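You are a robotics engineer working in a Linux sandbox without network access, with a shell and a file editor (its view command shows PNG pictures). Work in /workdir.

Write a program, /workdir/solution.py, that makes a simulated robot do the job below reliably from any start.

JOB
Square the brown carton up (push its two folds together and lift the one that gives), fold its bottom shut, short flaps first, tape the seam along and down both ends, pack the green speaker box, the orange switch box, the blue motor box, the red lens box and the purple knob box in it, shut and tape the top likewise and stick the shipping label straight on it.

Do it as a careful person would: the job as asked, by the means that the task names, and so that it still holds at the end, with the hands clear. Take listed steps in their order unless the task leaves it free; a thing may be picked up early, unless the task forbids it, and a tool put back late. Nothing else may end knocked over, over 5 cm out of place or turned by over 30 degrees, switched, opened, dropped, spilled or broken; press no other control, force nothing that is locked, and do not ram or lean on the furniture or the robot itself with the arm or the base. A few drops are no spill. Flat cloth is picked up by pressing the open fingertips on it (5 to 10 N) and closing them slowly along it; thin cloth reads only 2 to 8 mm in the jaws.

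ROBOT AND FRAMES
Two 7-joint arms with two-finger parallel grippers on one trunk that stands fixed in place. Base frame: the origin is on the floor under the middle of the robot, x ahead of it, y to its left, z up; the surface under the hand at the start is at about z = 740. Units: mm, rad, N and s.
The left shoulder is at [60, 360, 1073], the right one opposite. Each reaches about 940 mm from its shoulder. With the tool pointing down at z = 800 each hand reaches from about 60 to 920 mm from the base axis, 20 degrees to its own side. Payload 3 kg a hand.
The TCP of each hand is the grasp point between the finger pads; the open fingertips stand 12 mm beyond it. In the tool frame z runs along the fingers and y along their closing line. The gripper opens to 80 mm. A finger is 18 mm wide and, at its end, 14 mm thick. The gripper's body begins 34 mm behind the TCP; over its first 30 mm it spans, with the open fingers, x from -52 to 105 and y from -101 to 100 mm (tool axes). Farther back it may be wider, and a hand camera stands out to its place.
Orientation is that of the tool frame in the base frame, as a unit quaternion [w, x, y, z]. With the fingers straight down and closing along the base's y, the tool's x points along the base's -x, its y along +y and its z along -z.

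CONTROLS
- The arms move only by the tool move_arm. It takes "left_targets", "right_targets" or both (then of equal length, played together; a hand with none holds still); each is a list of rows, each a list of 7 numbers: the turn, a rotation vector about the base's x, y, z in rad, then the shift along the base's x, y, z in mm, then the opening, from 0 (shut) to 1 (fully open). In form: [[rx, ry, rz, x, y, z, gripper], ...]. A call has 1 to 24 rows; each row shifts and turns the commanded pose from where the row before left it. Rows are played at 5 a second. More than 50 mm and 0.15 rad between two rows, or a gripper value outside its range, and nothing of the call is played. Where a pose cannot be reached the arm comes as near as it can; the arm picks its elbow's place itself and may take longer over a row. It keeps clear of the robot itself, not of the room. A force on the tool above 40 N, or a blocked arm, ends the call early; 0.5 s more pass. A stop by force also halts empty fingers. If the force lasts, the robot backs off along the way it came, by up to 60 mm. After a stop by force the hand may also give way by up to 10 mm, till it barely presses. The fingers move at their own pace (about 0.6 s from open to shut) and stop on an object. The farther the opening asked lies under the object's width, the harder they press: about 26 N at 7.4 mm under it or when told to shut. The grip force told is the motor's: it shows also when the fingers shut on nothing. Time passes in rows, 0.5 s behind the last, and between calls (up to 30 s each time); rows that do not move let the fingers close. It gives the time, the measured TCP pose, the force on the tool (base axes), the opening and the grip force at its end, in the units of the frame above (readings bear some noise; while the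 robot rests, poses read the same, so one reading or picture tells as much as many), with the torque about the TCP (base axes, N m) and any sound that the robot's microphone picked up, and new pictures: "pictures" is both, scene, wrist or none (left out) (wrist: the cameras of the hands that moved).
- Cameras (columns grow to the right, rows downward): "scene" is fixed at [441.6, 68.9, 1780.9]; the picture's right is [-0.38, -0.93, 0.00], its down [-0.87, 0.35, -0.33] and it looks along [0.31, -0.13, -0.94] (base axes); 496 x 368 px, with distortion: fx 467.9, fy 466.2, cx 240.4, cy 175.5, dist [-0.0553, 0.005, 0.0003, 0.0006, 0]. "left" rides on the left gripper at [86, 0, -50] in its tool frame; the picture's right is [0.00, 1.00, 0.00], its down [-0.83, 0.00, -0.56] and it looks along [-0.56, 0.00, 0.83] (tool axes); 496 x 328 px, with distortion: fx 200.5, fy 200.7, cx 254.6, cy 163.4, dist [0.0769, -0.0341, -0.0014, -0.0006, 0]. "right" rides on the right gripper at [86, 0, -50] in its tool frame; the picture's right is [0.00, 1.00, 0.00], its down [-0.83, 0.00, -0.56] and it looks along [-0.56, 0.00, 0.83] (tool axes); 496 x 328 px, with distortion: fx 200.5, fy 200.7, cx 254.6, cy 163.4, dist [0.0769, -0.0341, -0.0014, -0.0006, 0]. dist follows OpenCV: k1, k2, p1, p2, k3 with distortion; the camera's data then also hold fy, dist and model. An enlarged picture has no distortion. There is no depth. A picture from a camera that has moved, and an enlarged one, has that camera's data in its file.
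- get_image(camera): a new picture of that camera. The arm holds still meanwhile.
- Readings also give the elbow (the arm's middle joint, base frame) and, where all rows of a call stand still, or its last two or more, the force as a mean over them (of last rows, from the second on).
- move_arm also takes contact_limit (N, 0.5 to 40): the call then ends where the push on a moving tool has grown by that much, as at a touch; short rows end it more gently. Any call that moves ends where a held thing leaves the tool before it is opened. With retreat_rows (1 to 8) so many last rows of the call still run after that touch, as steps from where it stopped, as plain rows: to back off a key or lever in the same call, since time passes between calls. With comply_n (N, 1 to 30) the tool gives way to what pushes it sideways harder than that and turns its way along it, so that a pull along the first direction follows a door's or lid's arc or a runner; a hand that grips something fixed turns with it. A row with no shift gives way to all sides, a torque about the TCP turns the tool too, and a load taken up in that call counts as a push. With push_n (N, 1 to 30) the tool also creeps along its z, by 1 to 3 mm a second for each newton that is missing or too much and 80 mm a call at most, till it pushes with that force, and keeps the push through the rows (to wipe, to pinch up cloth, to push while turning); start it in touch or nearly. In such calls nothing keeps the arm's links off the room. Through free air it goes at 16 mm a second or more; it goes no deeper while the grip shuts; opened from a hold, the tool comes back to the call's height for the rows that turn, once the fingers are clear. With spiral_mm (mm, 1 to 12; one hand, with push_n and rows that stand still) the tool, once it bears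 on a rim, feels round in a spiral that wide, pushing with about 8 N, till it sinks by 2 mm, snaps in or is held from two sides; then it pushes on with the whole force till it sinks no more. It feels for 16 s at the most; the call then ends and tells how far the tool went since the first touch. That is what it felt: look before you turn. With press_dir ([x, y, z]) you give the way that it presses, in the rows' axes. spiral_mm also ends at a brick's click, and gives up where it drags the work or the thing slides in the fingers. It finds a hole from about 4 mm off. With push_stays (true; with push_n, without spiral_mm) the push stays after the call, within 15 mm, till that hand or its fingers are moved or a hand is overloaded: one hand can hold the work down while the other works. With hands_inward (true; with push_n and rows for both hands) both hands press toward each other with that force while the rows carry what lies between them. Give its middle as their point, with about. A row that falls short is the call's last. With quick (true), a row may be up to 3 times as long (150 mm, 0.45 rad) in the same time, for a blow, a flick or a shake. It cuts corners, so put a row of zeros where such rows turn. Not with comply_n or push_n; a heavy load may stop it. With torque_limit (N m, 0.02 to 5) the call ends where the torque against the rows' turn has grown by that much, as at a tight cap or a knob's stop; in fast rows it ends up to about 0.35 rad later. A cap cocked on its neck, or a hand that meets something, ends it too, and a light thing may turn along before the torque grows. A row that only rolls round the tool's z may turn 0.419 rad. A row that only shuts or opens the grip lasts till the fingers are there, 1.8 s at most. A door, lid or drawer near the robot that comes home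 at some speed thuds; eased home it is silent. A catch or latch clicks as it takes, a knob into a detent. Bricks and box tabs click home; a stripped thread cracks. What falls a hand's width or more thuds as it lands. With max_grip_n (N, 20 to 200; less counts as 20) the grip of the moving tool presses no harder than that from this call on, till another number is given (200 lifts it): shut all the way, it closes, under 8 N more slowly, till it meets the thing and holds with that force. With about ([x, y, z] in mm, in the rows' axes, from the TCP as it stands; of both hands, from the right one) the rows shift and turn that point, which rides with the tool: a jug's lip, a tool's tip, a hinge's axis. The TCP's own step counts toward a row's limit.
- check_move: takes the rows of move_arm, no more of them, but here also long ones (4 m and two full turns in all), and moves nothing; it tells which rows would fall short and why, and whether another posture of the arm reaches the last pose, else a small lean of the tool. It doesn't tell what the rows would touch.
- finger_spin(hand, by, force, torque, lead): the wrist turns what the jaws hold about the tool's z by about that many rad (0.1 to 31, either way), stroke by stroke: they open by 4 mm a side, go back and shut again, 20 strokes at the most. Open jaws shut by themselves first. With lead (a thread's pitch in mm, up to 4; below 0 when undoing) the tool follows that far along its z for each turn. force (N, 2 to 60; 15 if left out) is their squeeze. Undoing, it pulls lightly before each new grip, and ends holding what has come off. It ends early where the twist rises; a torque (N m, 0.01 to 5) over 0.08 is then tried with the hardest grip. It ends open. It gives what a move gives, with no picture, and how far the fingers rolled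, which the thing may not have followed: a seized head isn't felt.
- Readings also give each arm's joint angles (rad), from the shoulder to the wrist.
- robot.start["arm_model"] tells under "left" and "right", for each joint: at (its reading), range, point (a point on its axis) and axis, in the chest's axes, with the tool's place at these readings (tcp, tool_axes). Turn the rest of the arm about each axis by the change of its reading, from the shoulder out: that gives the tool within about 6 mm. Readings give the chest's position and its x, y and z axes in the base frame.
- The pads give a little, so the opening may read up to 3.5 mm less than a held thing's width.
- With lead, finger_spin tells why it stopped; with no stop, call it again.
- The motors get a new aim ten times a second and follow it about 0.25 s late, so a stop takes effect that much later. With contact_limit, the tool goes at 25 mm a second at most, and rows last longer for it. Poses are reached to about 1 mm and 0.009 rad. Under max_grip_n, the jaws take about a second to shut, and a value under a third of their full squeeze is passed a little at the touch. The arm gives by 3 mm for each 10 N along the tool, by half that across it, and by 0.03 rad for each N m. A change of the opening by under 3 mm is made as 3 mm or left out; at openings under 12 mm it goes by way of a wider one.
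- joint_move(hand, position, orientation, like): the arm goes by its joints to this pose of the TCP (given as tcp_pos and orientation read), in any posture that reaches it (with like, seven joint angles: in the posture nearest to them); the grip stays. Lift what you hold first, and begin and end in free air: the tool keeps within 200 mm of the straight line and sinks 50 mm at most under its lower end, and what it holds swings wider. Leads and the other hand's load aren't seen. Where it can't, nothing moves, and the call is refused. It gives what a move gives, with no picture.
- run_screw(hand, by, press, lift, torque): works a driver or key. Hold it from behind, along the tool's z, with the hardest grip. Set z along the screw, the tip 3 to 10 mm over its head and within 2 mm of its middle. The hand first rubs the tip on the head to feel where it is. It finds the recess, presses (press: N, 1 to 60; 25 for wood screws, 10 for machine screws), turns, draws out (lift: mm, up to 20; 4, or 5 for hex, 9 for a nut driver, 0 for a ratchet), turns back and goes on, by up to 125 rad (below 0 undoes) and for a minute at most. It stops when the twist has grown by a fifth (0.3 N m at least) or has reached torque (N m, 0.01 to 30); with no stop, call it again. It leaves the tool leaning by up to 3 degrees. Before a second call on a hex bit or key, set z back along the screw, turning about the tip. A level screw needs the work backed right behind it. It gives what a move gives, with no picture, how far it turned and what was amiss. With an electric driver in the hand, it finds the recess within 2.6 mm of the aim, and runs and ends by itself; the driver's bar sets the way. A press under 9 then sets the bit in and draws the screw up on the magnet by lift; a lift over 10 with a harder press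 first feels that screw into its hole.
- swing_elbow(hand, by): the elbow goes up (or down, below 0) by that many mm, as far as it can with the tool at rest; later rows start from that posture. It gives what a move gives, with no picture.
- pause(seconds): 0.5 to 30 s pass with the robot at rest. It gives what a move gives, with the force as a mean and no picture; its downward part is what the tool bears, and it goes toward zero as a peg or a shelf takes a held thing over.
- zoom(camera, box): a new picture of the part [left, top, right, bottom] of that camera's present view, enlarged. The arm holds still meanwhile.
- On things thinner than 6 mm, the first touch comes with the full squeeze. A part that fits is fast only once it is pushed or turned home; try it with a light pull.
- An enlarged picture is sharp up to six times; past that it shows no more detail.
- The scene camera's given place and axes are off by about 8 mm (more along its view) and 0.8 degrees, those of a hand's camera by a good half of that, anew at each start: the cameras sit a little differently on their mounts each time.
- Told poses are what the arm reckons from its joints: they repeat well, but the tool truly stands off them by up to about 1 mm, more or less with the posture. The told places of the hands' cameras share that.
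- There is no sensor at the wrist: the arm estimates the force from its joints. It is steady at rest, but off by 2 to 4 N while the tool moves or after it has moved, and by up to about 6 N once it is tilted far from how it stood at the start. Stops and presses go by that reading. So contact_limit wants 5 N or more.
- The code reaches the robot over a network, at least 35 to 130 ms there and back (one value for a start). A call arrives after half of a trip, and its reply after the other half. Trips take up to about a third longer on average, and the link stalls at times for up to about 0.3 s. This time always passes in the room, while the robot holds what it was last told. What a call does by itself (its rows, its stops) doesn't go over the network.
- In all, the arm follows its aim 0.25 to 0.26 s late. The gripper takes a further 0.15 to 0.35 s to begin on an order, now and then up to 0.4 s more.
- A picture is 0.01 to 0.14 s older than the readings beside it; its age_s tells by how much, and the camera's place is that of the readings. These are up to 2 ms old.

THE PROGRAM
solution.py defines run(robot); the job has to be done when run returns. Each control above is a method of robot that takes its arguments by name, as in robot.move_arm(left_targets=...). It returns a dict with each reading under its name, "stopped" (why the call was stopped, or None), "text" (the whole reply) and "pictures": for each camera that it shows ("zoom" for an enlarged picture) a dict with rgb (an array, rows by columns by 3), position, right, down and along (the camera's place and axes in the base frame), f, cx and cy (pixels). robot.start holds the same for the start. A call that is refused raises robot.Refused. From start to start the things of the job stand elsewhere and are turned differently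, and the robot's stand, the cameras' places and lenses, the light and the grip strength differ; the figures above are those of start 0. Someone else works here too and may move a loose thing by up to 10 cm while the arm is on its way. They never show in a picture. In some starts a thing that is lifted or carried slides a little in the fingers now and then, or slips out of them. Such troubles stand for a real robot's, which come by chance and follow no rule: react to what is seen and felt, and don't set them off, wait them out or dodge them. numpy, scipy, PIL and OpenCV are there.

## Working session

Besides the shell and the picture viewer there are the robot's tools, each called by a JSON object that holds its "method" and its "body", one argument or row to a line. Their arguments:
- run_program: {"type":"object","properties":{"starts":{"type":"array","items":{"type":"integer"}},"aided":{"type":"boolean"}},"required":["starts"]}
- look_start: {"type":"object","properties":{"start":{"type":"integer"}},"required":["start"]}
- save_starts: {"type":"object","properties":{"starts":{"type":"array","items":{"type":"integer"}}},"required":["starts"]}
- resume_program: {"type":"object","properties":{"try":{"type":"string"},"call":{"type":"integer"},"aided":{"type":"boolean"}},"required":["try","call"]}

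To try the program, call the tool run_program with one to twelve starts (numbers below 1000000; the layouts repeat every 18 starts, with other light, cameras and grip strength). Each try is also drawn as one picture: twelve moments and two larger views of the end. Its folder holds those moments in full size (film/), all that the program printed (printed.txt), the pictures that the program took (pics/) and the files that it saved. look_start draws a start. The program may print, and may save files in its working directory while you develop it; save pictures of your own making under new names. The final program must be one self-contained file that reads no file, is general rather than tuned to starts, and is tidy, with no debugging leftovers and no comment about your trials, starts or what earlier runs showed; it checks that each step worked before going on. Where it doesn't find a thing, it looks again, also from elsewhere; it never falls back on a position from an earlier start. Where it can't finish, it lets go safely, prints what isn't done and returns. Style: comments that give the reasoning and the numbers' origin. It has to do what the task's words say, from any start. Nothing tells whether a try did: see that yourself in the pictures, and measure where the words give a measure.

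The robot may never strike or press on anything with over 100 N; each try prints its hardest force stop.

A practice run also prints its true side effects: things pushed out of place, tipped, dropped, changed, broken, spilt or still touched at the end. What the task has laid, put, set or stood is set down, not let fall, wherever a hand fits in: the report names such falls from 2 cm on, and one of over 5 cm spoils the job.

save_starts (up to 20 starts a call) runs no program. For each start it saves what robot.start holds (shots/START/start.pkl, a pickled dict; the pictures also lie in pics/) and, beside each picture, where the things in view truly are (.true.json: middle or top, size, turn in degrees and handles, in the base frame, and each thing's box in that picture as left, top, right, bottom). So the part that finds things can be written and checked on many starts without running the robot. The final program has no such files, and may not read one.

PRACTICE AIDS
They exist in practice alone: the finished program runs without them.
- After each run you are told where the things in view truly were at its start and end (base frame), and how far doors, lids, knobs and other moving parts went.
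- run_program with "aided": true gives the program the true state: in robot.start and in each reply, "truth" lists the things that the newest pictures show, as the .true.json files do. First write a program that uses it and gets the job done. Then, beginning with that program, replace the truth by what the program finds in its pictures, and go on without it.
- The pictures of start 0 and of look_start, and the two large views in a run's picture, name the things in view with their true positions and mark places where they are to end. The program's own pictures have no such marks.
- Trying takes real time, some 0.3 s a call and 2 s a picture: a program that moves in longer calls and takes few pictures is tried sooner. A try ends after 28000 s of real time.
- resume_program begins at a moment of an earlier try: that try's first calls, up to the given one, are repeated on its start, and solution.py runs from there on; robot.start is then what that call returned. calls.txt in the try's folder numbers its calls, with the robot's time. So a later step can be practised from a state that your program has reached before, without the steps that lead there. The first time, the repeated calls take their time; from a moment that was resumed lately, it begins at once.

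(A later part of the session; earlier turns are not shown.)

{"method": "run_program", "body": {
  "starts": [3006,3007,3008,3009,3011,3012,3014,3015,3017,3018,3020,3021],
  "aided": false
}}

```text
start 3006: the program ran to its end; ended at 1757 s after 997 calls; force stops 2, the hardest at 42 N; side effects: none; picture: runs/076_start3006/film.png
truly, at the start (base frame, mm): brown carton middle [664.0, -163.0, 742.0], turned -75.0 degrees; green speaker box middle [774.0, 307.0, 757.0], turned 7.0 degrees; brown carton inside top [621.0, -174.0, 818.0], turned -75.0 degrees; orange switch box middle [644.0, 31.0, 757.0], turned 52.0 degrees; blue motor box middle [907.0, 166.0, 757.0], turned -106.0 degrees; red lens box middle [731.0, 175.0, 757.0], turned 62.0 degrees; purple knob box middle [832.0, 66.0, 757.0], turned 175.0 degrees; shipping label middle [943.0, -450.0, 815.0], turned -88.0 degrees; brown carton back bottom flap middle [617.0, -330.0, 751.0], turned to 0.0 degrees (shut 90.0, open 0.0); brown carton front bottom flap middle [578.0, -185.0, 742.0], turned to 0.0 degrees (shut 90.0, open 0.0); brown carton left bottom flap middle [573.0, -150.0, 748.0], turned to 0.0 degrees (shut 90.0, open 0.0); brown carton back wall middle [702.0, -307.0, 751.0], turned to 178.0 degrees (shut 90.0, open 0.0); brown carton left wall middle [655.0, -129.0, 748.0], turned to 2.0 degrees (shut 90.0, open 0.0); brown carton back top flap middle [788.0, -285.0, 751.0], turned to 0.0 degrees (shut 90.0, open 0.0); brown carton left top flap middle [737.0, -107.0, 748.0], turned to 0.0 degrees (shut 90.0, open 0.0); brown carton front top flap middle [750.0, -140.0, 742.0], turned to 0.0 degrees (shut 90.0, open 0.0)
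truly, at the end (base frame, mm): brown carton middle [731.0, 25.0, 792.0], turned -64.0 degrees; shipping label middle [626.0, -22.0, 845.0], turned 26.0 degrees; brown carton right top flap middle [695.0, -73.0, 839.0], turned to 89.7 degrees (shut 90.0, open 0.0); brown carton left top flap middle [627.0, 59.0, 839.0], turned to 89.7 degrees (shut 90.0, open 0.0); brown carton right wall middle [711.0, -107.0, 792.0], turned to 91.4 degrees (shut 90.0, open 0.0); brown carton left wall middle [611.0, 93.0, 792.0], turned to 91.4 degrees (shut 90.0, open 0.0); brown carton back top flap middle [626.0, -22.0, 843.0], turned to 90.0 degrees (shut 90.0, open 0.0); brown carton front top flap middle [697.0, 8.0, 843.0], turned to 89.9 degrees (shut 90.0, open 0.0); brown carton back wall middle [591.0, -39.0, 792.0], turned to 88.6 degrees (shut 90.0, open 0.0); leaflet middle [1006.0, -157.0, 873.0], turned -87.0 degrees; label feeder middle [969.0, -450.0, 777.0], turned -88.0 degrees; red tape gun middle [735.0, -634.0, 769.0], turned 12.0 degrees
truly, parts that move: brown carton back bottom flap turns from 90 (shut) to 0 (open) degrees: 0 at the start, -2.3 to 90.3 on the way, 90 at the end; brown carton front bottom flap turns from 90 (shut) to 0 (open) degrees: 0 at the start, 0 to 90.4 on the way, 90 at the end; brown carton left bottom flap turns from 90 (shut) to 0 (open) degrees: 0 at the start, 0 to 149 on the way, 89.7 at the end; brown carton back wall turns from 90 (shut) to 0 (open) degrees: 178 at the start, 45 to 178 on the way, 88.6 at the end; brown carton left wall turns from 90 (shut) to 0 (open) degrees: 2 at the start, 2 to 135 on the way, 91.4 at the end; brown carton back top flap turns from 90 (shut) to 0 (open) degrees: 0 at the start, -91.2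 to 90.1 on the way, 90 at the end; brown carton left top flap turns from 90 (shut) to 0 (open) degrees: 0 at the start, -112.1 to 106.9 on the way, 89.7 at the end; brown carton front top flap turns from 90 (shut) to 0 (open) degrees: 0 at the start, -91.8 to 90 on the way, 89.9 at the end
Drawing back: (stopped in row 7 (right hand): the force on the tool passed its limit at 42 N (the readings are from after the stop); the commanded po
Drawing back: (stopped in row 17 (left hand): the force on the tool passed its limit at 40 N (the readings are from after the stop); the commanded po
DONE []

start 3007: the program ran to its end; ended at 1728 s after 970 calls; force stops 4, the hardest at 40 N; side effects: none; picture: runs/076_start3007/film.png
truly, at the start (base frame, mm): brown carton middle [700.0, 15.0, 742.0], turned -90.0 degrees; green speaker box middle [620.0, 202.0, 757.0], turned -87.0 degrees; brown carton inside top [655.0, 15.0, 818.0], turned -90.0 degrees; orange switch box middle [566.0, 315.0, 757.0], turned -7.0 degrees; blue motor box middle [828.0, 326.0, 757.0], turned 119.0 degrees; red lens box middle [712.0, 330.0, 757.0], turned -42.0 degrees; purple knob box middle [797.0, 166.0, 757.0], turned -8.0 degrees; shipping label middle [870.0, -295.0, 815.0], turned -90.0 degrees; brown carton back bottom flap middle [611.0, -135.0, 751.0], turned to 0.0 degrees (shut 90.0, open 0.0); brown carton back wall middle [700.0, -135.0, 751.0], turned to 178.0 degrees (shut 90.0, open 0.0); brown carton front bottom flap middle [611.0, 15.0, 742.0], turned to 0.0 degrees (shut 90.0, open 0.0); brown carton back top flap middle [789.0, -135.0, 751.0], turned to 0.0 degrees (shut 90.0, open 0.0); brown carton left bottom flap middle [615.0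, 50.0, 748.0], turned to 0.0 degrees (shut 90.0, open 0.0); brown carton left wall middle [700.0, 50.0, 748.0], turned to 2.0 degrees (shut 90.0, open 0.0); brown carton front top flap middle [789.0, 15.0, 742.0], turned to 0.0 degrees (shut 90.0, open 0.0); red tape gun middle [674.0, -456.0, 769.0], turned 10.0 degrees
truly, at the end (base frame, mm): brown carton middle [710.0, 28.0, 792.0], turned -67.0 degrees; shipping label middle [609.0, -21.0, 845.0], turned 24.0 degrees; brown carton right top flap middle [669.0, -73.0, 839.0], turned to 89.7 degrees (shut 90.0, open 0.0); brown carton left top flap middle [612.0, 63.0, 839.0], turned to 89.7 degrees (shut 90.0, open 0.0); red tape gun middle [678.0, -456.0, 769.0], turned 11.0 degrees; brown carton right wall middle [685.0, -108.0, 792.0], turned to 87.9 degrees (shut 90.0, open 0.0); brown carton left wall middle [596.0, 98.0, 792.0], turned to 87.9 degrees (shut 90.0, open 0.0); brown carton back top flap middle [606.0, -23.0, 843.0], turned to 89.4 degrees (shut 90.0, open 0.0); brown carton front top flap middle [675.0, 13.0, 843.0], turned to 89.4 degrees (shut 90.0, open 0.0); label feeder middle [896.0, -295.0, 777.0], turned -90.0 degrees; brown carton back wall middle [571.0, -38.0, 792.0], turned to 92.1 degrees (shut 90.0, open 0.0)
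truly, parts that move: brown carton back bottom flap turns from 90 (shut) to 0 (open) degrees: 0 at the start, -2.2 to 90.4 on the way, 90 at the end; brown carton back wall turns from 90 (shut) to 0 (open) degrees: 178 at the start, 45 to 178 on the way, 92.1 at the end; brown carton front bottom flap turns from 90 (shut) to 0 (open) degrees: 0 at the start, 0 to 90.3 on the way, 90 at the end; brown carton back top flap turns from 90 (shut) to 0 (open) degrees: 0 at the start, -91 to 89.5 on the way, 89.4 at the end; brown carton left bottom flap turns from 90 (shut) to 0 (open) degrees: 0 at the start, 0 to 148.8 on the way, 89.7 at the end; brown carton left wall turns from 90 (shut) to 0 (open) degrees: 2 at the start, 2 to 135 on the way, 87.9 at the end; brown carton front top flap turns from 90 (shut) to 0 (open) degrees: 0 at the start, -91.6 to 89.4 on the way, 89.4 at the end; brown carton left top flap turns from 90 (shut) to 0 (open) degrees: 0 at the start, -110 to 107.4 on the way, 89.7 at the end
Drawing back: the blue box has moved
Drawing back: (stopped in row 2 (left hand): the force on the tool changed by as much as was asked; the commanded pose now lies on the row's line, as
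Drawing back: (stopped in row 14 (left hand): the held thing left the tool; the commanded pose is now the measured one)
Drawing back: the purple box has moved
DONE []

start 3008: the program ran to its end; ended at 1513 s after 834 calls; force stops 0; side effects: none; picture: runs/076_start3008/film.png
truly, at the start (base frame, mm): brown carton middle [737.0, -64.0, 742.0], turned -94.0 degrees; green speaker box middle [706.0, 217.0, 757.0], turned -163.0 degrees; brown carton inside top [692.0, -61.0, 818.0], turned -94.0 degrees; orange switch box middle [719.0, 319.0, 757.0], turned 108.0 degrees; blue motor box middle [561.0, 273.0, 757.0], turned 92.0 degrees; red lens box middle [591.0, 173.0, 757.0], turned 9.0 degrees; purple knob box middle [834.0, 213.0, 757.0], turned -97.0 degrees; shipping label middle [908.0, -352.0, 815.0], turned -80.0 degrees; brown carton back bottom flap middle [639.0, -208.0, 751.0], turned to 0.0 degrees (shut 90.0, open 0.0); brown carton back wall middle [727.0, -214.0, 751.0], turned to 178.0 degrees (shut 90.0, open 0.0); brown carton back top flap middle [816.0, -219.0, 751.0], turned to 0.0 degrees (shut 90.0, open 0.0); brown carton front bottom flap middle [648.0, -58.0, 742.0], turned to 0.0 degrees (shut 90.0, open 0.0); brown carton left bottom flap middle [654.0, -23.0, 748.0], turned to 0.0 degrees (shut 90.0, open 0.0); brown carton left wall middle [739.0, -29.0, 748.0], turned to 2.0 degrees (shut 90.0, open 0.0); brown carton front top flap middle [826.0, -70.0, 742.0], turned to 0.0 degrees (shut 90.0, open 0.0); brown carton left top flap middle [824.0, -35.0, 748.0], turned to 0.0 degrees (shut 90.0, open 0.0)
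truly, at the end (base frame, mm): brown carton middle [731.0, 28.0, 792.0], turned -66.0 degrees; shipping label middle [629.0, -24.0, 845.0], turned 24.0 degrees; brown carton right top flap middle [690.0, -73.0, 839.0], turned to 89.7 degrees (shut 90.0, open 0.0); brown carton left top flap middle [633.0, 63.0, 839.0], turned to 89.7 degrees (shut 90.0, open 0.0); brown carton right wall middle [707.0, -107.0, 792.0], turned to 88.1 degrees (shut 90.0, open 0.0); brown carton left wall middle [617.0, 98.0, 792.0], turned to 88.1 degrees (shut 90.0, open 0.0); brown carton back top flap middle [627.0, -23.0, 843.0], turned to 89.5 degrees (shut 90.0, open 0.0); brown carton front top flap middle [696.0, 13.0, 843.0], turned to 89.3 degrees (shut 90.0, open 0.0); red tape gun middle [682.0, -542.0, 769.0], turned 16.0 degrees; brown carton back wall middle [592.0, -38.0, 792.0], turned to 91.9 degrees (shut 90.0, open 0.0); label feeder middle [933.0, -347.0, 777.0], turned -80.0 degrees
truly, parts that move: brown carton back bottom flap turns from 90 (shut) to 0 (open) degrees: 0 at the start, -2.3 to 90.4 on the way, 90 at the end; brown carton back wall turns from 90 (shut) to 0 (open) degrees: 178 at the start, 45 to 178 on the way, 91.9 at the end; brown carton back top flap turns from 90 (shut) to 0 (open) degrees: 0 at the start, -90.6 to 89.6 on the way, 89.5 at the end; brown carton front bottom flap turns from 90 (shut) to 0 (open) degrees: 0 at the start, -1.4 to 90.3 on the way, 90 at the end; brown carton left bottom flap turns from 90 (shut) to 0 (open) degrees: 0 at the start, 0 to 146.1 on the way, 89.7 at the end; brown carton left wall turns from 90 (shut) to 0 (open) degrees: 2 at the start, 2 to 135 on the way, 88.1 at the end; brown carton front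 top flap turns from 90 (shut) to 0 (open) degrees: 0 at the start, -91.7 to 89.4 on the way, 89.3 at the end; brown carton left top flap turns from 90 (shut) to 0 (open) degrees: 0 at the start, -108.8 to 107.2 on the way, 89.7 at the end
DONE []

start 3009: the program ran to its end; ended at 1591 s after 878 calls; force stops 1, the hardest at 40 N; side effects: none; picture: runs/076_start3009/film.png
truly, at the start (base frame, mm): brown carton middle [660.0, -35.0, 742.0], turned -92.0 degrees; green speaker box middle [651.0, 144.0, 757.0], turned -73.0 degrees; brown carton inside top [615.0, -34.0, 818.0], turned -92.0 degrees; orange switch box middle [777.0, 283.0, 757.0], turned 9.0 degrees; blue motor box middle [630.0, 250.0, 757.0], turned -9.0 degrees; red lens box middle [625.0, 378.0, 757.0], turned -11.0 degrees; purple knob box middle [786.0, 170.0, 757.0], turned -60.0 degrees; shipping label middle [887.0, -343.0, 815.0], turned -88.0 degrees; brown carton back bottom flap middle [567.0, -182.0, 751.0], turned to 0.0 degrees (shut 90.0, open 0.0); brown carton back wall middle [656.0, -185.0, 751.0], turned to 178.0 degrees (shut 90.0, open 0.0); brown carton back top flap middle [745.0, -187.0, 751.0], turned to 0.0 degrees (shut 90.0, open 0.0); brown carton front bottom flap middle [571.0, -32.0, 742.0], turned to 0.0 degrees (shut 90.0, open 0.0); brown carton left bottom flap middle [576.0, 3.0, 748.0], turned to 0.0 degrees (shut 90.0, open 0.0); brown carton left wall middle [661.0, 0.0, 748.0], turned to 2.0 degrees (shut 90.0, open 0.0); brown carton front top flap middle [749.0, -37.0, 742.0], turned to 0.0 degrees (shut 90.0, open 0.0); brown carton left top flap middle [746.0, -2.0, 748.0], turned to 0.0 degrees (shut 90.0, open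 0.0)
truly, at the end (base frame, mm): brown carton middle [719.0, 27.0, 792.0], turned -67.0 degrees; shipping label middle [618.0, -19.0, 846.0], turned 24.0 degrees; brown carton right top flap middle [678.0, -74.0, 839.0], turned to 89.7 degrees (shut 90.0, open 0.0); brown carton left top flap middle [621.0, 62.0, 839.0], turned to 89.7 degrees (shut 90.0, open 0.0); brown carton right wall middle [694.0, -109.0, 792.0], turned to 88.0 degrees (shut 90.0, open 0.0); brown carton left wall middle [605.0, 97.0, 792.0], turned to 88.0 degrees (shut 90.0, open 0.0); red tape gun middle [709.0, -486.0, 769.0], turned 3.0 degrees; brown carton back top flap middle [615.0, -24.0, 844.0], turned to 89.2 degrees (shut 90.0, open 0.0); brown carton front top flap middle [684.0, 12.0, 844.0], turned to 89.1 degrees (shut 90.0, open 0.0); label feeder middle [913.0, -342.0, 777.0], turned -88.0 degrees; brown carton back wall middle [580.0, -39.0, 792.0], turned to 92.0 degrees (shut 90.0, open 0.0)
truly, parts that move: brown carton back bottom flap turns from 90 (shut) to 0 (open) degrees: 0 at the start, -2.2 to 90.4 on the way, 90 at the end; brown carton back wall turns from 90 (shut) to 0 (open) degrees: 178 at the start, 45 to 178 on the way, 92 at the end; brown carton back top flap turns from 90 (shut) to 0 (open) degrees: 0 at the start, -91.4 to 89.2 on the way, 89.2 at the end; brown carton front bottom flap turns from 90 (shut) to 0 (open) degrees: 0 at the start, 0 to 90.3 on the way, 90 at the end; brown carton left bottom flap turns from 90 (shut) to 0 (open) degrees: 0 at the start, 0 to 149.5 on the way, 89.7 at the end; brown carton left wall turns from 90 (shut) to 0 (open) degrees: 2 at the start, 2 to 135 on the way, 88 at the end; brown carton front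 top flap turns from 90 (shut) to 0 (open) degrees: 0 at the start, -91.8 to 89.9 on the way, 89.1 at the end; brown carton left top flap turns from 90 (shut) to 0 (open) degrees: 0 at the start, -109.4 to 107.2 on the way, 89.7 at the end
Drawing back: (stopped in row 5 (right hand): the held thing left the tool; the commanded pose is now the measured one)
DONE []

start 3011: the program ran to its end; ended at 1668 s after 952 calls; force stops 0; side effects: none; picture: runs/076_start3011/film.png
truly, at the start (base frame, mm): brown carton middle [694.0, -45.0, 742.0], turned -95.0 degrees; green speaker box middle [584.0, 207.0, 757.0], turned 38.0 degrees; brown carton inside top [649.0, -41.0, 818.0], turned -95.0 degrees; orange switch box middle [600.0, 322.0, 757.0], turned -83.0 degrees; blue motor box middle [692.0, 162.0, 757.0], turned 10.0 degrees; red lens box middle [702.0, 268.0, 757.0], turned -7.0 degrees; purple knob box middle [821.0, 277.0, 757.0], turned -45.0 degrees; shipping label middle [897.0, -354.0, 815.0], turned -86.0 degrees; brown carton back bottom flap middle [592.0, -187.0, 751.0], turned to 0.0 degrees (shut 90.0, open 0.0); brown carton back wall middle [681.0, -194.0, 751.0], turned to 178.0 degrees (shut 90.0, open 0.0); brown carton front bottom flap middle [605.0, -37.0, 742.0], turned to 0.0 degrees (shut 90.0, open 0.0); brown carton back top flap middle [769.0, -202.0, 751.0], turned to 0.0 degrees (shut 90.0, open 0.0); brown carton left bottom flap middle [612.0, -3.0, 748.0], turned to 0.0 degrees (shut 90.0, open 0.0); brown carton left wall middle [697.0, -10.0, 748.0], turned to 2.0 degrees (shut 90.0, open 0.0); brown carton front top flap middle [782.0, -52.0, 742.0], turned to 0.0 degrees (shut 90.0,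 open 0.0); brown carton left top flap middle [781.0, -17.0, 748.0], turned to 0.0 degrees (shut 90.0, open 0.0)
truly, at the end (base frame, mm): brown carton middle [730.0, 29.0, 792.0], turned -66.0 degrees; shipping label middle [626.0, -22.0, 846.0], turned 24.0 degrees; brown carton right top flap middle [690.0, -72.0, 839.0], turned to 89.7 degrees (shut 90.0, open 0.0); brown carton left top flap middle [632.0, 63.0, 839.0], turned to 89.7 degrees (shut 90.0, open 0.0); brown carton right wall middle [706.0, -107.0, 792.0], turned to 88.1 degrees (shut 90.0, open 0.0); brown carton left wall middle [615.0, 98.0, 792.0], turned to 88.1 degrees (shut 90.0, open 0.0); brown carton back top flap middle [626.0, -22.0, 844.0], turned to 89.2 degrees (shut 90.0, open 0.0); brown carton front top flap middle [695.0, 13.0, 844.0], turned to 89.2 degrees (shut 90.0, open 0.0); brown carton back wall middle [592.0, -38.0, 792.0], turned to 91.9 degrees (shut 90.0, open 0.0); label feeder middle [923.0, -352.0, 777.0], turned -86.0 degrees; red tape gun middle [742.0, -542.0, 769.0], turned 1.0 degrees; leaflet middle [953.0, -36.0, 873.0], turned -85.0 degrees
truly, parts that move: brown carton back bottom flap turns from 90 (shut) to 0 (open) degrees: 0 at the start, -2.3 to 90.3 on the way, 90 at the end; brown carton back wall turns from 90 (shut) to 0 (open) degrees: 178 at the start, 45 to 178 on the way, 91.9 at the end; brown carton front bottom flap turns from 90 (shut) to 0 (open) degrees: 0 at the start, 0 to 90.3 on the way, 90 at the end; brown carton back top flap turns from 90 (shut) to 0 (open) degrees: 0 at the start, -91.6 to 89.2 on the way, 89.2 at the end; brown carton left bottom flap turns from 90 (shut) to 0 (open) degrees: 0 at the start, 0 to 147.4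 on the way, 89.7 at the end; brown carton left wall turns from 90 (shut) to 0 (open) degrees: 2 at the start, 2 to 135 on the way, 88.1 at the end; brown carton front top flap turns from 90 (shut) to 0 (open) degrees: 0 at the start, -90.9 to 89.7 on the way, 89.2 at the end; brown carton left top flap turns from 90 (shut) to 0 (open) degrees: 0 at the start, -108 to 107.2 on the way, 89.7 at the end
Drawing back: (stopped in row 4 (left hand): the held thing left the tool; the commanded pose is now the measured one)
Drawing back: (stopped in row 3 (left hand): the held thing left the tool; the commanded pose is now the measured one)
Drawing back: (stopped in row 4 (right hand): the held thing left the tool; the commanded pose is now the measured one)
DONE []

start 3012: the program ran to its end; ended at 1483 s after 833 calls; force stops 0; side effects: none; picture: runs/076_start3012/film.png
truly, at the start (base frame, mm): brown carton middle [686.0, -33.0, 742.0], turned -107.0 degrees; green speaker box middle [676.0, 410.0, 757.0], turned 69.0 degrees; brown carton inside top [643.0, -20.0, 818.0], turned -107.0 degrees; orange switch box middle [745.0, 174.0, 757.0], turned 69.0 degrees; blue motor box middle [706.0, 276.0, 757.0], turned -80.0 degrees; red lens box middle [583.0, 169.0, 757.0], turned -10.0 degrees; purple knob box middle [889.0, 310.0, 757.0], turned -69.0 degrees; shipping label middle [870.0, -295.0, 815.0], turned -90.0 degrees; brown carton back wall middle [643.0, -176.0, 751.0], turned to 178.0 degrees (shut 90.0, open 0.0); brown carton back bottom flap middle [558.0, -151.0, 751.0], turned to 0.0 degrees (shut 90.0, open 0.0); brown carton back top flap middle [728.0, -202.0, 751.0], turned to 0.0 degrees (shut 90.0, open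 0.0); brown carton front bottom flap middle [601.0, -7.0, 742.0], turned to 0.0 degrees (shut 90.0, open 0.0); brown carton left wall middle [696.0, 1.0, 748.0], turned to 2.0 degrees (shut 90.0, open 0.0); brown carton front top flap middle [771.0, -58.0, 742.0], turned to 0.0 degrees (shut 90.0, open 0.0); brown carton left bottom flap middle [615.0, 25.0, 748.0], turned to 0.0 degrees (shut 90.0, open 0.0); brown carton left top flap middle [777.0, -23.0, 748.0], turned to 0.0 degrees (shut 90.0, open 0.0)
truly, at the end (base frame, mm): brown carton middle [703.0, 28.0, 792.0], turned -66.0 degrees; shipping label middle [601.0, -21.0, 845.0], turned 24.0 degrees; brown carton right top flap middle [663.0, -73.0, 839.0], turned to 89.7 degrees (shut 90.0, open 0.0); brown carton right wall middle [679.0, -107.0, 792.0], turned to 88.0 degrees (shut 90.0, open 0.0); brown carton left top flap middle [605.0, 63.0, 839.0], turned to 89.7 degrees (shut 90.0, open 0.0); brown carton left wall middle [588.0, 97.0, 792.0], turned to 88.0 degrees (shut 90.0, open 0.0); red tape gun middle [730.0, -484.0, 769.0], turned 8.0 degrees; brown carton back top flap middle [600.0, -23.0, 843.0], turned to 89.7 degrees (shut 90.0, open 0.0); brown carton front top flap middle [668.0, 13.0, 843.0], turned to 89.7 degrees (shut 90.0, open 0.0); label feeder middle [896.0, -295.0, 777.0], turned -90.0 degrees; brown carton back wall middle [565.0, -39.0, 792.0], turned to 92.0 degrees (shut 90.0, open 0.0)
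truly, parts that move: brown carton back wall turns from 90 (shut) to 0 (open) degrees: 178 at the start, 45 to 178 on the way, 92 at the end; brown carton back bottom flap turns from 90 (shut) to 0 (open) degrees: 0 at the start, -2.3 to 90.4 on the way, 90 at the end; brown carton back top flap turns from 90 (shut) to 0 (open) degrees: 0 at the start, -90.8 to 89.8 on the way, 89.7 at the end; brown carton front bottom flap turns from 90 (shut) to 0 (open) degrees: 0 at the start, 0 to 90.3 on the way, 90 at the end; brown carton left wall turns from 90 (shut) to 0 (open) degrees: 2 at the start, 2 to 135 on the way, 88 at the end; brown carton front top flap turns from 90 (shut) to 0 (open) degrees: 0 at the start, -92.2 to 90 on the way, 89.7 at the end; brown carton left bottom flap turns from 90 (shut) to 0 (open) degrees: 0 at the start, 0 to 147.6 on the way, 89.7 at the end; brown carton left top flap turns from 90 (shut) to 0 (open) degrees: 0 at the start, -109.5 to 107.2 on the way, 89.7 at the end
DONE []

start 3014: the program ran to its end; ended at 1475 s after 833 calls; force stops 0; side effects: none; picture: runs/076_start3014/film.png
truly, at the start (base frame, mm): brown carton middle [707.0, -70.0, 742.0], turned -105.0 degrees; green speaker box middle [592.0, 164.0, 757.0], turned -125.0 degrees; brown carton inside top [663.0, -58.0, 818.0], turned -105.0 degrees; orange switch box middle [590.0, 340.0, 757.0], turned -126.0 degrees; blue motor box middle [842.0, 260.0, 757.0], turned 50.0 degrees; red lens box middle [718.0, 331.0, 757.0], turned -141.0 degrees; purple knob box middle [795.0, 105.0, 757.0], turned -26.0 degrees; shipping label middle [907.0, -381.0, 815.0], turned -91.0 degrees; brown carton back bottom flap middle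 [583.0, -192.0, 751.0], turned to 0.0 degrees (shut 90.0, open 0.0); brown carton right bottom flap middle [577.0, -227.0, 744.0], turned to -0.0 degrees (shut 90.0, open 0.0); brown carton back wall middle [669.0, -215.0, 751.0], turned to 178.0 degrees (shut 90.0, open 0.0); brown carton front bottom flap middle [621.0, -47.0, 742.0], turned to 0.0 degrees (shut 90.0, open 0.0); brown carton back top flap middle [754.0, -237.0, 751.0], turned to 0.0 degrees (shut 90.0, open 0.0); brown carton left bottom flap middle [633.0, -14.0, 748.0], turned to 0.0 degrees (shut 90.0, open 0.0); brown carton left wall middle [716.0, -36.0, 748.0], turned to 2.0 degrees (shut 90.0, open 0.0); brown carton front top flap middle [793.0, -92.0, 742.0], turned to 0.0 degrees (shut 90.0, open 0.0)
truly, at the end (base frame, mm): brown carton middle [729.0, 28.0, 792.0], turned -66.0 degrees; shipping label middle [627.0, -19.0, 846.0], turned 24.0 degrees; brown carton right top flap middle [689.0, -73.0, 839.0], turned to 89.7 degrees (shut 90.0, open 0.0); brown carton left top flap middle [631.0, 62.0, 839.0], turned to 89.6 degrees (shut 90.0, open 0.0); brown carton right wall middle [705.0, -108.0, 792.0], turned to 88.1 degrees (shut 90.0, open 0.0); brown carton left wall middle [614.0, 97.0, 792.0], turned to 88.1 degrees (shut 90.0, open 0.0); brown carton back top flap middle [626.0, -23.0, 843.0], turned to 89.3 degrees (shut 90.0, open 0.0); brown carton front top flap middle [694.0, 12.0, 844.0], turned to 88.9 degrees (shut 90.0, open 0.0); red tape gun middle [678.0, -519.0, 769.0], turned 10.0 degrees; brown carton back wall middle [591.0, -39.0, 792.0], turned to 91.9 degrees (shut 90.0, open 0.0); label feeder middle [933.0, -381.0, 777.0], turned -91.0 degrees
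truly, parts that move: brown carton back bottom flap turns from 90 (shut) to 0 (open) degrees: 0 at the start, -2.2 to 90.3 on the way, 90 at the end; brown carton right bottom flap turns from 90 (shut) to 0 (open) degrees: -0 at the start, -0 to 151.3 on the way, 89.7 at the end; brown carton back wall turns from 90 (shut) to 0 (open) degrees: 178 at the start, 45 to 178 on the way, 91.9 at the end; brown carton front bottom flap turns from 90 (shut) to 0 (open) degrees: 0 at the start, 0 to 90.3 on the way, 90 at the end; brown carton back top flap turns from 90 (shut) to 0 (open) degrees: 0 at the start, -89.7 to 89.4 on the way, 89.3 at the end; brown carton left bottom flap turns from 90 (shut) to 0 (open) degrees: 0 at the start, 0 to 148.1 on the way, 89.7 at the end; brown carton left wall turns from 90 (shut) to 0 (open) degrees: 2 at the start, 2 to 135 on the way, 88.1 at the end; brown carton front top flap turns from 90 (shut) to 0 (open) degrees: 0 at the start, -91.5 to 88.9 on the way, 88.9 at the end
Drawing back: the green box has moved
DONE []

start 3015: the program ran to its end; ended at 1763 s after 998 calls; force stops 0; side effects: none; picture: runs/076_start3015/film.png
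truly, at the start (base frame, mm): brown carton middle [682.0, -68.0, 742.0], turned -77.0 degrees; green speaker box middle [624.0, 160.0, 757.0], turned 40.0 degrees; brown carton inside top [639.0, -77.0, 818.0], turned -77.0 degrees; orange switch box middle [859.0, 228.0, 757.0], turned 3.0 degrees; blue motor box middle [717.0, 139.0, 757.0], turned -88.0 degrees; red lens box middle [755.0, 339.0, 757.0], turned -88.0 degrees; purple knob box middle [834.0, 114.0, 757.0], turned 76.0 degrees; shipping label middle [947.0, -366.0, 815.0], turned -105.0 degrees; brown carton back bottom flap middle [628.0, -233.0, 751.0], turned to 0.0 degrees (shut 90.0, open 0.0); brown carton back wall middle [715.0, -214.0, 751.0], turned to 178.0 degrees (shut 90.0, open 0.0); brown carton back top flap middle [802.0, -194.0, 751.0], turned to 0.0 degrees (shut 90.0, open 0.0); brown carton front bottom flap middle [596.0, -87.0, 742.0], turned to 0.0 degrees (shut 90.0, open 0.0); red tape gun middle [723.0, -505.0, 769.0], turned 10.0 degrees; brown carton left bottom flap middle [592.0, -52.0, 748.0], turned to 0.0 degrees (shut 90.0, open 0.0); brown carton left wall middle [675.0, -33.0, 748.0], turned to 2.0 degrees (shut 90.0, open 0.0); brown carton front top flap middle [769.0, -48.0, 742.0], turned to 0.0 degrees (shut 90.0, open 0.0)
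truly, at the end (base frame, mm): brown carton middle [731.0, 29.0, 792.0], turned -66.0 degrees; shipping label middle [628.0, -21.0, 845.0], turned 24.0 degrees; brown carton right top flap middle [690.0, -72.0, 839.0], turned to 89.7 degrees (shut 90.0, open 0.0); brown carton left top flap middle [633.0, 63.0, 839.0], turned to 89.7 degrees (shut 90.0, open 0.0); brown carton right wall middle [707.0, -107.0, 792.0], turned to 87.9 degrees (shut 90.0, open 0.0); brown carton left wall middle [616.0, 97.0, 792.0], turned to 87.9 degrees (shut 90.0, open 0.0); brown carton back top flap middle [627.0, -23.0, 843.0], turned to 90.0 degrees (shut 90.0, open 0.0); red tape gun middle [722.0, -502.0, 769.0], turned 10.0 degrees; brown carton front top flap middle [696.0, 14.0, 843.0], turned to 89.9 degrees (shut 90.0, open 0.0); brown carton back wall middle [592.0, -38.0, 792.0], turned to 92.1 degrees (shut 90.0, open 0.0); label feeder middle [972.0, -373.0, 777.0], turned -105.0 degrees
truly, parts that move: brown carton back bottom flap turns from 90 (shut) to 0 (open) degrees: 0 at the start, -2.3 to 90.3 on the way, 90 at the end; brown carton back wall turns from 90 (shut) to 0 (open) degrees: 178 at the start, 45 to 178 on the way, 92.1 at the end; brown carton back top flap turns from 90 (shut) to 0 (open) degrees: 0 at the start, -92 to 90 on the way, 90 at the end; brown carton front bottom flap turns from 90 (shut) to 0 (open) degrees: 0 at the start, 0 to 90.3 on the way, 90 at the end; brown carton left bottom flap turns from 90 (shut) to 0 (open) degrees: 0 at the start, 0 to 147 on the way, 89.7 at the end; brown carton left wall turns from 90 (shut) to 0 (open) degrees: 2 at the start, 2 to 135 on the way, 87.9 at the end; brown carton front top flap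 turns from 90 (shut) to 0 (open) degrees: 0 at the start, -91.1 to 90 on the way, 89.9 at the end; brown carton left top flap turns from 90 (shut) to 0 (open) degrees: 0 at the start, -108.1 to 107.3 on the way, 89.7 at the end
Drawing back: the green box has moved
Drawing back: (stopped in row 20 (right hand): the held thing left the tool; the commanded pose is now the measured one)
Drawing back: (stopped in row 12 (right hand): the held thing left the tool; the commanded pose is now the measured one)
DONE []

start 3017: the program ran to its end; ended at 1578 s after 875 calls; force stops 0; side effects: none; picture: runs/076_start3017/film.png
truly, at the start (base frame, mm): brown carton middle [671.0, -11.0, 742.0], turned -84.0 degrees; green speaker box middle [598.0, 265.0, 757.0], turned 11.0 degrees; brown carton inside top [627.0, -16.0, 818.0], turned -84.0 degrees; orange switch box middle [605.0, 402.0, 757.0], turned -121.0 degrees; blue motor box middle [729.0, 189.0, 757.0], turned 13.0 degrees; red lens box middle [740.0, 351.0, 757.0], turned 83.0 degrees; purple knob box middle [822.0, 241.0, 757.0], turned -89.0 degrees; shipping label middle [904.0, -318.0, 815.0], turned -104.0 degrees; brown carton front bottom flap middle [583.0, -20.0, 742.0], turned to 0.0 degrees (shut 90.0, open 0.0); brown carton left bottom flap middle [583.0, 15.0, 748.0], turned to 0.0 degrees (shut 90.0, open 0.0); brown carton back bottom flap middle [598.0, -170.0, 751.0], turned to 0.0 degrees (shut 90.0, open 0.0); brown carton left wall middle [668.0, 24.0, 748.0], turned to 2.0 degrees (shut 90.0, open 0.0); brown carton back wall middle [687.0, -160.0, 751.0], turned to 178.0 degrees (shut 90.0, open 0.0); brown carton left top flap middle [752.0, 32.0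, 748.0], turned to 0.0 degrees (shut 90.0, open 0.0); brown carton front top flap middle [760.0, -2.0, 742.0], turned to 0.0 degrees (shut 90.0, open 0.0); brown carton back top flap middle [775.0, -151.0, 751.0], turned to 0.0 degrees (shut 90.0, open 0.0)
truly, at the end (base frame, mm): brown carton middle [729.0, 26.0, 792.0], turned -66.0 degrees; shipping label middle [627.0, -20.0, 845.0], turned 24.0 degrees; brown carton right top flap middle [689.0, -75.0, 839.0], turned to 89.7 degrees (shut 90.0, open 0.0); brown carton left top flap middle [631.0, 61.0, 839.0], turned to 89.7 degrees (shut 90.0, open 0.0); brown carton right wall middle [705.0, -109.0, 792.0], turned to 88.1 degrees (shut 90.0, open 0.0); red tape gun middle [676.0, -477.0, 769.0], turned 11.0 degrees; brown carton left wall middle [615.0, 95.0, 792.0], turned to 88.1 degrees (shut 90.0, open 0.0); brown carton back top flap middle [626.0, -25.0, 843.0], turned to 90.0 degrees (shut 90.0, open 0.0); brown carton front top flap middle [694.0, 11.0, 843.0], turned to 90.0 degrees (shut 90.0, open 0.0); brown carton back wall middle [591.0, -40.0, 792.0], turned to 91.9 degrees (shut 90.0, open 0.0); label feeder middle [929.0, -324.0, 777.0], turned -104.0 degrees
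truly, parts that move: brown carton front bottom flap turns from 90 (shut) to 0 (open) degrees: 0 at the start, -0.3 to 90.3 on the way, 90 at the end; brown carton left bottom flap turns from 90 (shut) to 0 (open) degrees: 0 at the start, 0 to 146.4 on the way, 89.7 at the end; brown carton back bottom flap turns from 90 (shut) to 0 (open) degrees: 0 at the start, -2.1 to 90.3 on the way, 90 at the end; brown carton left wall turns from 90 (shut) to 0 (open) degrees: 2 at the start, 2 to 135 on the way, 88.1 at the end; brown carton back wall turns from 90 (shut) to 0 (open) degrees: 178 at the start, 45 to 178 on the way, 91.9 at the end; brown carton left top flap turns from 90 (shut) to 0 (open) degrees: 0 at the start, -107.8 to 107.2 on the way, 89.7 at the end; brown carton front top flap turns from 90 (shut) to 0 (open) degrees: 0 at the start, -91.7 to 90 on the way, 90 at the end; brown carton back top flap turns from 90 (shut) to 0 (open) degrees: 0 at the start, -91.2 to 90.1 on the way, 90 at the end
DONE []

start 3018: the program ran to its end; ended at 1478 s after 830 calls; force stops 0; side effects: none; picture: runs/076_start3018/film.png
truly, at the start (base frame, mm): brown carton middle [700.0, 65.0, 742.0], turned -90.0 degrees; green speaker box middle [649.0, 310.0, 757.0], turned -117.0 degrees; brown carton inside top [655.0, 65.0, 818.0], turned -90.0 degrees; orange switch box middle [640.0, 418.0, 757.0], turned 77.0 degrees; blue motor box middle [837.0, 366.0, 757.0], turned 125.0 degrees; red lens box middle [758.0, 228.0, 757.0], turned -175.0 degrees; purple knob box middle [539.0, 319.0, 757.0], turned 87.0 degrees; shipping label middle [870.0, -245.0, 815.0], turned -90.0 degrees; brown carton back bottom flap middle [611.0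, -85.0, 751.0], turned to 0.0 degrees (shut 90.0, open 0.0); brown carton back wall middle [700.0, -85.0, 751.0], turned to 178.0 degrees (shut 90.0, open 0.0); brown carton back top flap middle [789.0, -85.0, 751.0], turned to 0.0 degrees (shut 90.0, open 0.0); brown carton front bottom flap middle [611.0, 65.0, 742.0], turned to 0.0 degrees (shut 90.0, open 0.0); brown carton left bottom flap middle [615.0, 100.0, 748.0], turned to 0.0 degrees (shut 90.0, open 0.0); red tape gun middle [674.0, -406.0, 769.0], turned 10.0 degrees; brown carton left wall middle [700.0, 100.0, 748.0], turned to 2.0 degrees (shut 90.0, open 0.0); brown carton front top flap middle [789.0, 65.0, 742.0], turned to 0.0 degrees (shut 90.0, open 0.0)
truly, at the end (base frame, mm): brown carton middle [706.0, 28.0, 792.0], turned -66.0 degrees; shipping label middle [605.0, -22.0, 845.0], turned 24.0 degrees; red tape gun middle [673.0, -403.0, 769.0], turned 11.0 degrees; brown carton right top flap middle [666.0, -73.0, 839.0], turned to 89.7 degrees (shut 90.0, open 0.0); brown carton right wall middle [682.0, -108.0, 792.0], turned to 88.2 degrees (shut 90.0, open 0.0); brown carton left top flap middle [608.0, 62.0, 839.0], turned to 89.7 degrees (shut 90.0, open 0.0); brown carton left wall middle [592.0, 97.0, 792.0], turned to 88.2 degrees (shut 90.0, open 0.0); brown carton back top flap middle [603.0, -23.0, 843.0], turned to 90.0 degrees (shut 90.0, open 0.0); brown carton front top flap middle [671.0, 12.0, 843.0], turned to 90.0 degrees (shut 90.0, open 0.0); label feeder middle [896.0, -245.0, 777.0], turned -90.0 degrees; brown carton back wall middle [568.0, -39.0, 792.0], turned to 91.8 degrees (shut 90.0, open 0.0)
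truly, parts that move: brown carton back bottom flap turns from 90 (shut) to 0 (open) degrees: 0 at the start, -2.3 to 90.3 on the way, 90 at the end; brown carton back wall turns from 90 (shut) to 0 (open) degrees: 178 at the start, 45 to 178 on the way, 91.8 at the end; brown carton back top flap turns from 90 (shut) to 0 (open) degrees: 0 at the start, -91.9 to 90.1 on the way, 90 at the end; brown carton front bottom flap turns from 90 (shut) to 0 (open) degrees: 0 at the start, 0 to 90.3 on the way, 90 at the end; brown carton left bottom flap turns from 90 (shut) to 0 (open) degrees: 0 at the start, 0 to 150.2 on the way, 89.7 at the end; brown carton left wall turns from 90 (shut) to 0 (open) degrees: 2 at the start, 2 to 135 on the way, 88.2 at the end; brown carton front top flap turns from 90 (shut) to 0 (open) degrees: 0 at the start, -91.5 to 90 on the way, 90 at the end; brown carton left top flap turns from 90 (shut) to 0 (open) degrees: 0 at the start, -109.5 to 107.3 on the way, 89.7 at the end
Drawing back: the blue box has moved
DONE []

start 3020: the program ran to its end; ended at 1486 s after 829 calls; force stops 0; side effects: none; picture: runs/076_start3020/film.png
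truly, at the start (base frame, mm): green speaker box middle [806.0, 150.0, 757.0], turned -12.0 degrees; brown carton inside top [658.0, -8.0, 818.0], turned -104.0 degrees; orange switch box middle [634.0, 316.0, 757.0], turned -6.0 degrees; blue motor box middle [706.0, 162.0, 757.0], turned 3.0 degrees; red lens box middle [720.0, 312.0, 757.0], turned -85.0 degrees; purple knob box middle [809.0, 262.0, 757.0], turned 82.0 degrees; shipping label middle [870.0, -295.0, 815.0], turned -90.0 degrees; brown carton back wall middle [664.0, -164.0, 751.0], turned to 178.0 degrees (shut 90.0, open 0.0); brown carton back bottom flap middle [578.0, -142.0, 751.0], turned to 0.0 degrees (shut 90.0, open 0.0); brown carton right bottom flap middle [573.0, -177.0, 744.0], turned to -0.0 degrees (shut 90.0, open 0.0); brown carton back top flap middle [750.0, -186.0, 751.0], turned to 0.0 degrees (shut 90.0, open 0.0); brown carton front bottom flap middle [615.0, 3.0, 742.0], turned to 0.0 degrees (shut 90.0, open 0.0); brown carton front top flap middle [788.0, -41.0, 742.0], turned to 0.0 degrees (shut 90.0, open 0.0); brown carton left wall middle [710.0, 15.0, 748.0], turned to 2.0 degrees (shut 90.0, open 0.0); brown carton left bottom flap middle [628.0, 36.0, 748.0], turned to 0.0 degrees (shut 90.0, open 0.0); brown carton left top flap middle [792.0, -6.0, 748.0], turned to 0.0 degrees (shut 90.0, open 0.0)
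truly, at the end (base frame, mm): brown carton middle [707.0, 28.0, 792.0], turned -66.0 degrees; shipping label middle [604.0, -22.0, 845.0], turned 25.0 degrees; brown carton right top flap middle [666.0, -73.0, 839.0], turned to 89.7 degrees (shut 90.0, open 0.0); red tape gun middle [675.0, -456.0, 769.0], turned 10.0 degrees; brown carton right wall middle [683.0, -107.0, 792.0], turned to 88.2 degrees (shut 90.0, open 0.0); brown carton left top flap middle [608.0, 63.0, 839.0], turned to 89.7 degrees (shut 90.0, open 0.0); brown carton left wall middle [592.0, 97.0, 792.0], turned to 88.2 degrees (shut 90.0, open 0.0); brown carton back top flap middle [603.0, -23.0, 843.0], turned to 90.0 degrees (shut 90.0, open 0.0); brown carton front top flap middle [672.0, 13.0, 843.0], turned to 89.9 degrees (shut 90.0, open 0.0); label feeder middle [896.0, -295.0, 777.0], turned -90.0 degrees; brown carton back wall middle [568.0, -38.0, 792.0], turned to 91.8 degrees (shut 90.0, open 0.0)
truly, parts that move: brown carton back wall turns from 90 (shut) to 0 (open) degrees: 178 at the start, 45 to 178 on the way, 91.8 at the end; brown carton back bottom flap turns from 90 (shut) to 0 (open) degrees: 0 at the start, -2.2 to 90.4 on the way, 90 at the end; brown carton right bottom flap turns from 90 (shut) to 0 (open) degrees: -0 at the start, -0 to 154.3 on the way, 89.7 at the end; brown carton back top flap turns from 90 (shut) to 0 (open) degrees: 0 at the start, -89.8 to 90.1 on the way, 90 at the end; brown carton front bottom flap turns from 90 (shut) to 0 (open) degrees: 0 at the start, 0 to 90.3 on the way, 90 at the end; brown carton front top flap turns from 90 (shut) to 0 (open) degrees: 0 at the start, -91.4 to 90 on the way, 89.9 at the end; brown carton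 left wall turns from 90 (shut) to 0 (open) degrees: 2 at the start, 2 to 105 on the way, 88.2 at the end; brown carton left bottom flap turns from 90 (shut) to 0 (open) degrees: 0 at the start, 0 to 146.2 on the way, 89.7 at the end
DONE []

start 3021: the program ran to its end; ended at 1519 s after 866 calls; force stops 1, the hardest at 40 N; side effects: none; picture: runs/076_start3021/film.png
truly, at the start (base frame, mm): brown carton middle [707.0, -33.0, 742.0], turned -87.0 degrees; green speaker box middle [571.0, 127.0, 757.0], turned -59.0 degrees; brown carton inside top [663.0, -35.0, 818.0], turned -87.0 degrees; orange switch box middle [598.0, 234.0, 757.0], turned 136.0 degrees; blue motor box middle [774.0, 277.0, 757.0], turned 24.0 degrees; red lens box middle [708.0, 387.0, 757.0], turned -73.0 degrees; purple knob box middle [766.0, 157.0, 757.0], turned 139.0 degrees; shipping label middle [915.0, -356.0, 815.0], turned -108.0 degrees; brown carton back bottom flap middle [626.0, -187.0, 751.0], turned to 0.0 degrees (shut 90.0, open 0.0); brown carton back wall middle [715.0, -183.0, 751.0], turned to 178.0 degrees (shut 90.0, open 0.0); brown carton back top flap middle [804.0, -178.0, 751.0], turned to 0.0 degrees (shut 90.0, open 0.0); brown carton front bottom flap middle [619.0, -37.0, 742.0], turned to 0.0 degrees (shut 90.0, open 0.0); brown carton left bottom flap middle [621.0, -2.0, 748.0], turned to 0.0 degrees (shut 90.0, open 0.0); brown carton left wall middle [706.0, 2.0, 748.0], turned to 2.0 degrees (shut 90.0, open 0.0); brown carton front top flap middle [796.0, -28.0, 742.0], turned to 0.0 degrees (shut 90.0, open 0.0); red tape gun middle [715.0, -550.0, 769.0], turned 1.0 degrees
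truly, at the end (base frame, mm): brown carton middle [729.0, 28.0, 792.0], turned -67.0 degrees; shipping label middle [625.0, -24.0, 845.0], turned 22.0 degrees; brown carton right top flap middle [688.0, -73.0, 839.0], turned to 89.7 degrees (shut 90.0, open 0.0); brown carton left top flap middle [631.0, 63.0, 839.0], turned to 89.7 degrees (shut 90.0, open 0.0); brown carton right wall middle [704.0, -108.0, 792.0], turned to 88.2 degrees (shut 90.0, open 0.0); brown carton left wall middle [615.0, 97.0, 792.0], turned to 88.2 degrees (shut 90.0, open 0.0); brown carton back top flap middle [625.0, -23.0, 843.0], turned to 90.0 degrees (shut 90.0, open 0.0); brown carton front top flap middle [694.0, 12.0, 843.0], turned to 90.1 degrees (shut 90.0, open 0.0); brown carton back wall middle [590.0, -38.0, 792.0], turned to 91.8 degrees (shut 90.0, open 0.0); red tape gun middle [708.0, -556.0, 769.0], turned 1.0 degrees; label feeder middle [940.0, -365.0, 777.0], turned -108.0 degrees
truly, parts that move: brown carton back bottom flap turns from 90 (shut) to 0 (open) degrees: 0 at the start, -2.1 to 90.4 on the way, 90 at the end; brown carton back wall turns from 90 (shut) to 0 (open) degrees: 178 at the start, 45 to 178 on the way, 91.8 at the end; brown carton back top flap turns from 90 (shut) to 0 (open) degrees: 0 at the start, -90 to 90.3 on the way, 90 at the end; brown carton front bottom flap turns from 90 (shut) to 0 (open) degrees: 0 at the start, 0 to 90.3 on the way, 90 at the end; brown carton left bottom flap turns from 90 (shut) to 0 (open) degrees: 0 at the start, 0 to 146.5 on the way, 89.7 at the end; brown carton left wall turns from 90 (shut) to 0 (open) degrees: 2 at the start, 2 to 135 on the way, 88.2 at the end; brown carton front top flap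 turns from 90 (shut) to 0 (open) degrees: 0 at the start, -91.4 to 90.3 on the way, 90.1 at the end; brown carton left top flap turns from 90 (shut) to 0 (open) degrees: 0 at the start, -108.9 to 107.2 on the way, 89.7 at the end
DONE []
```

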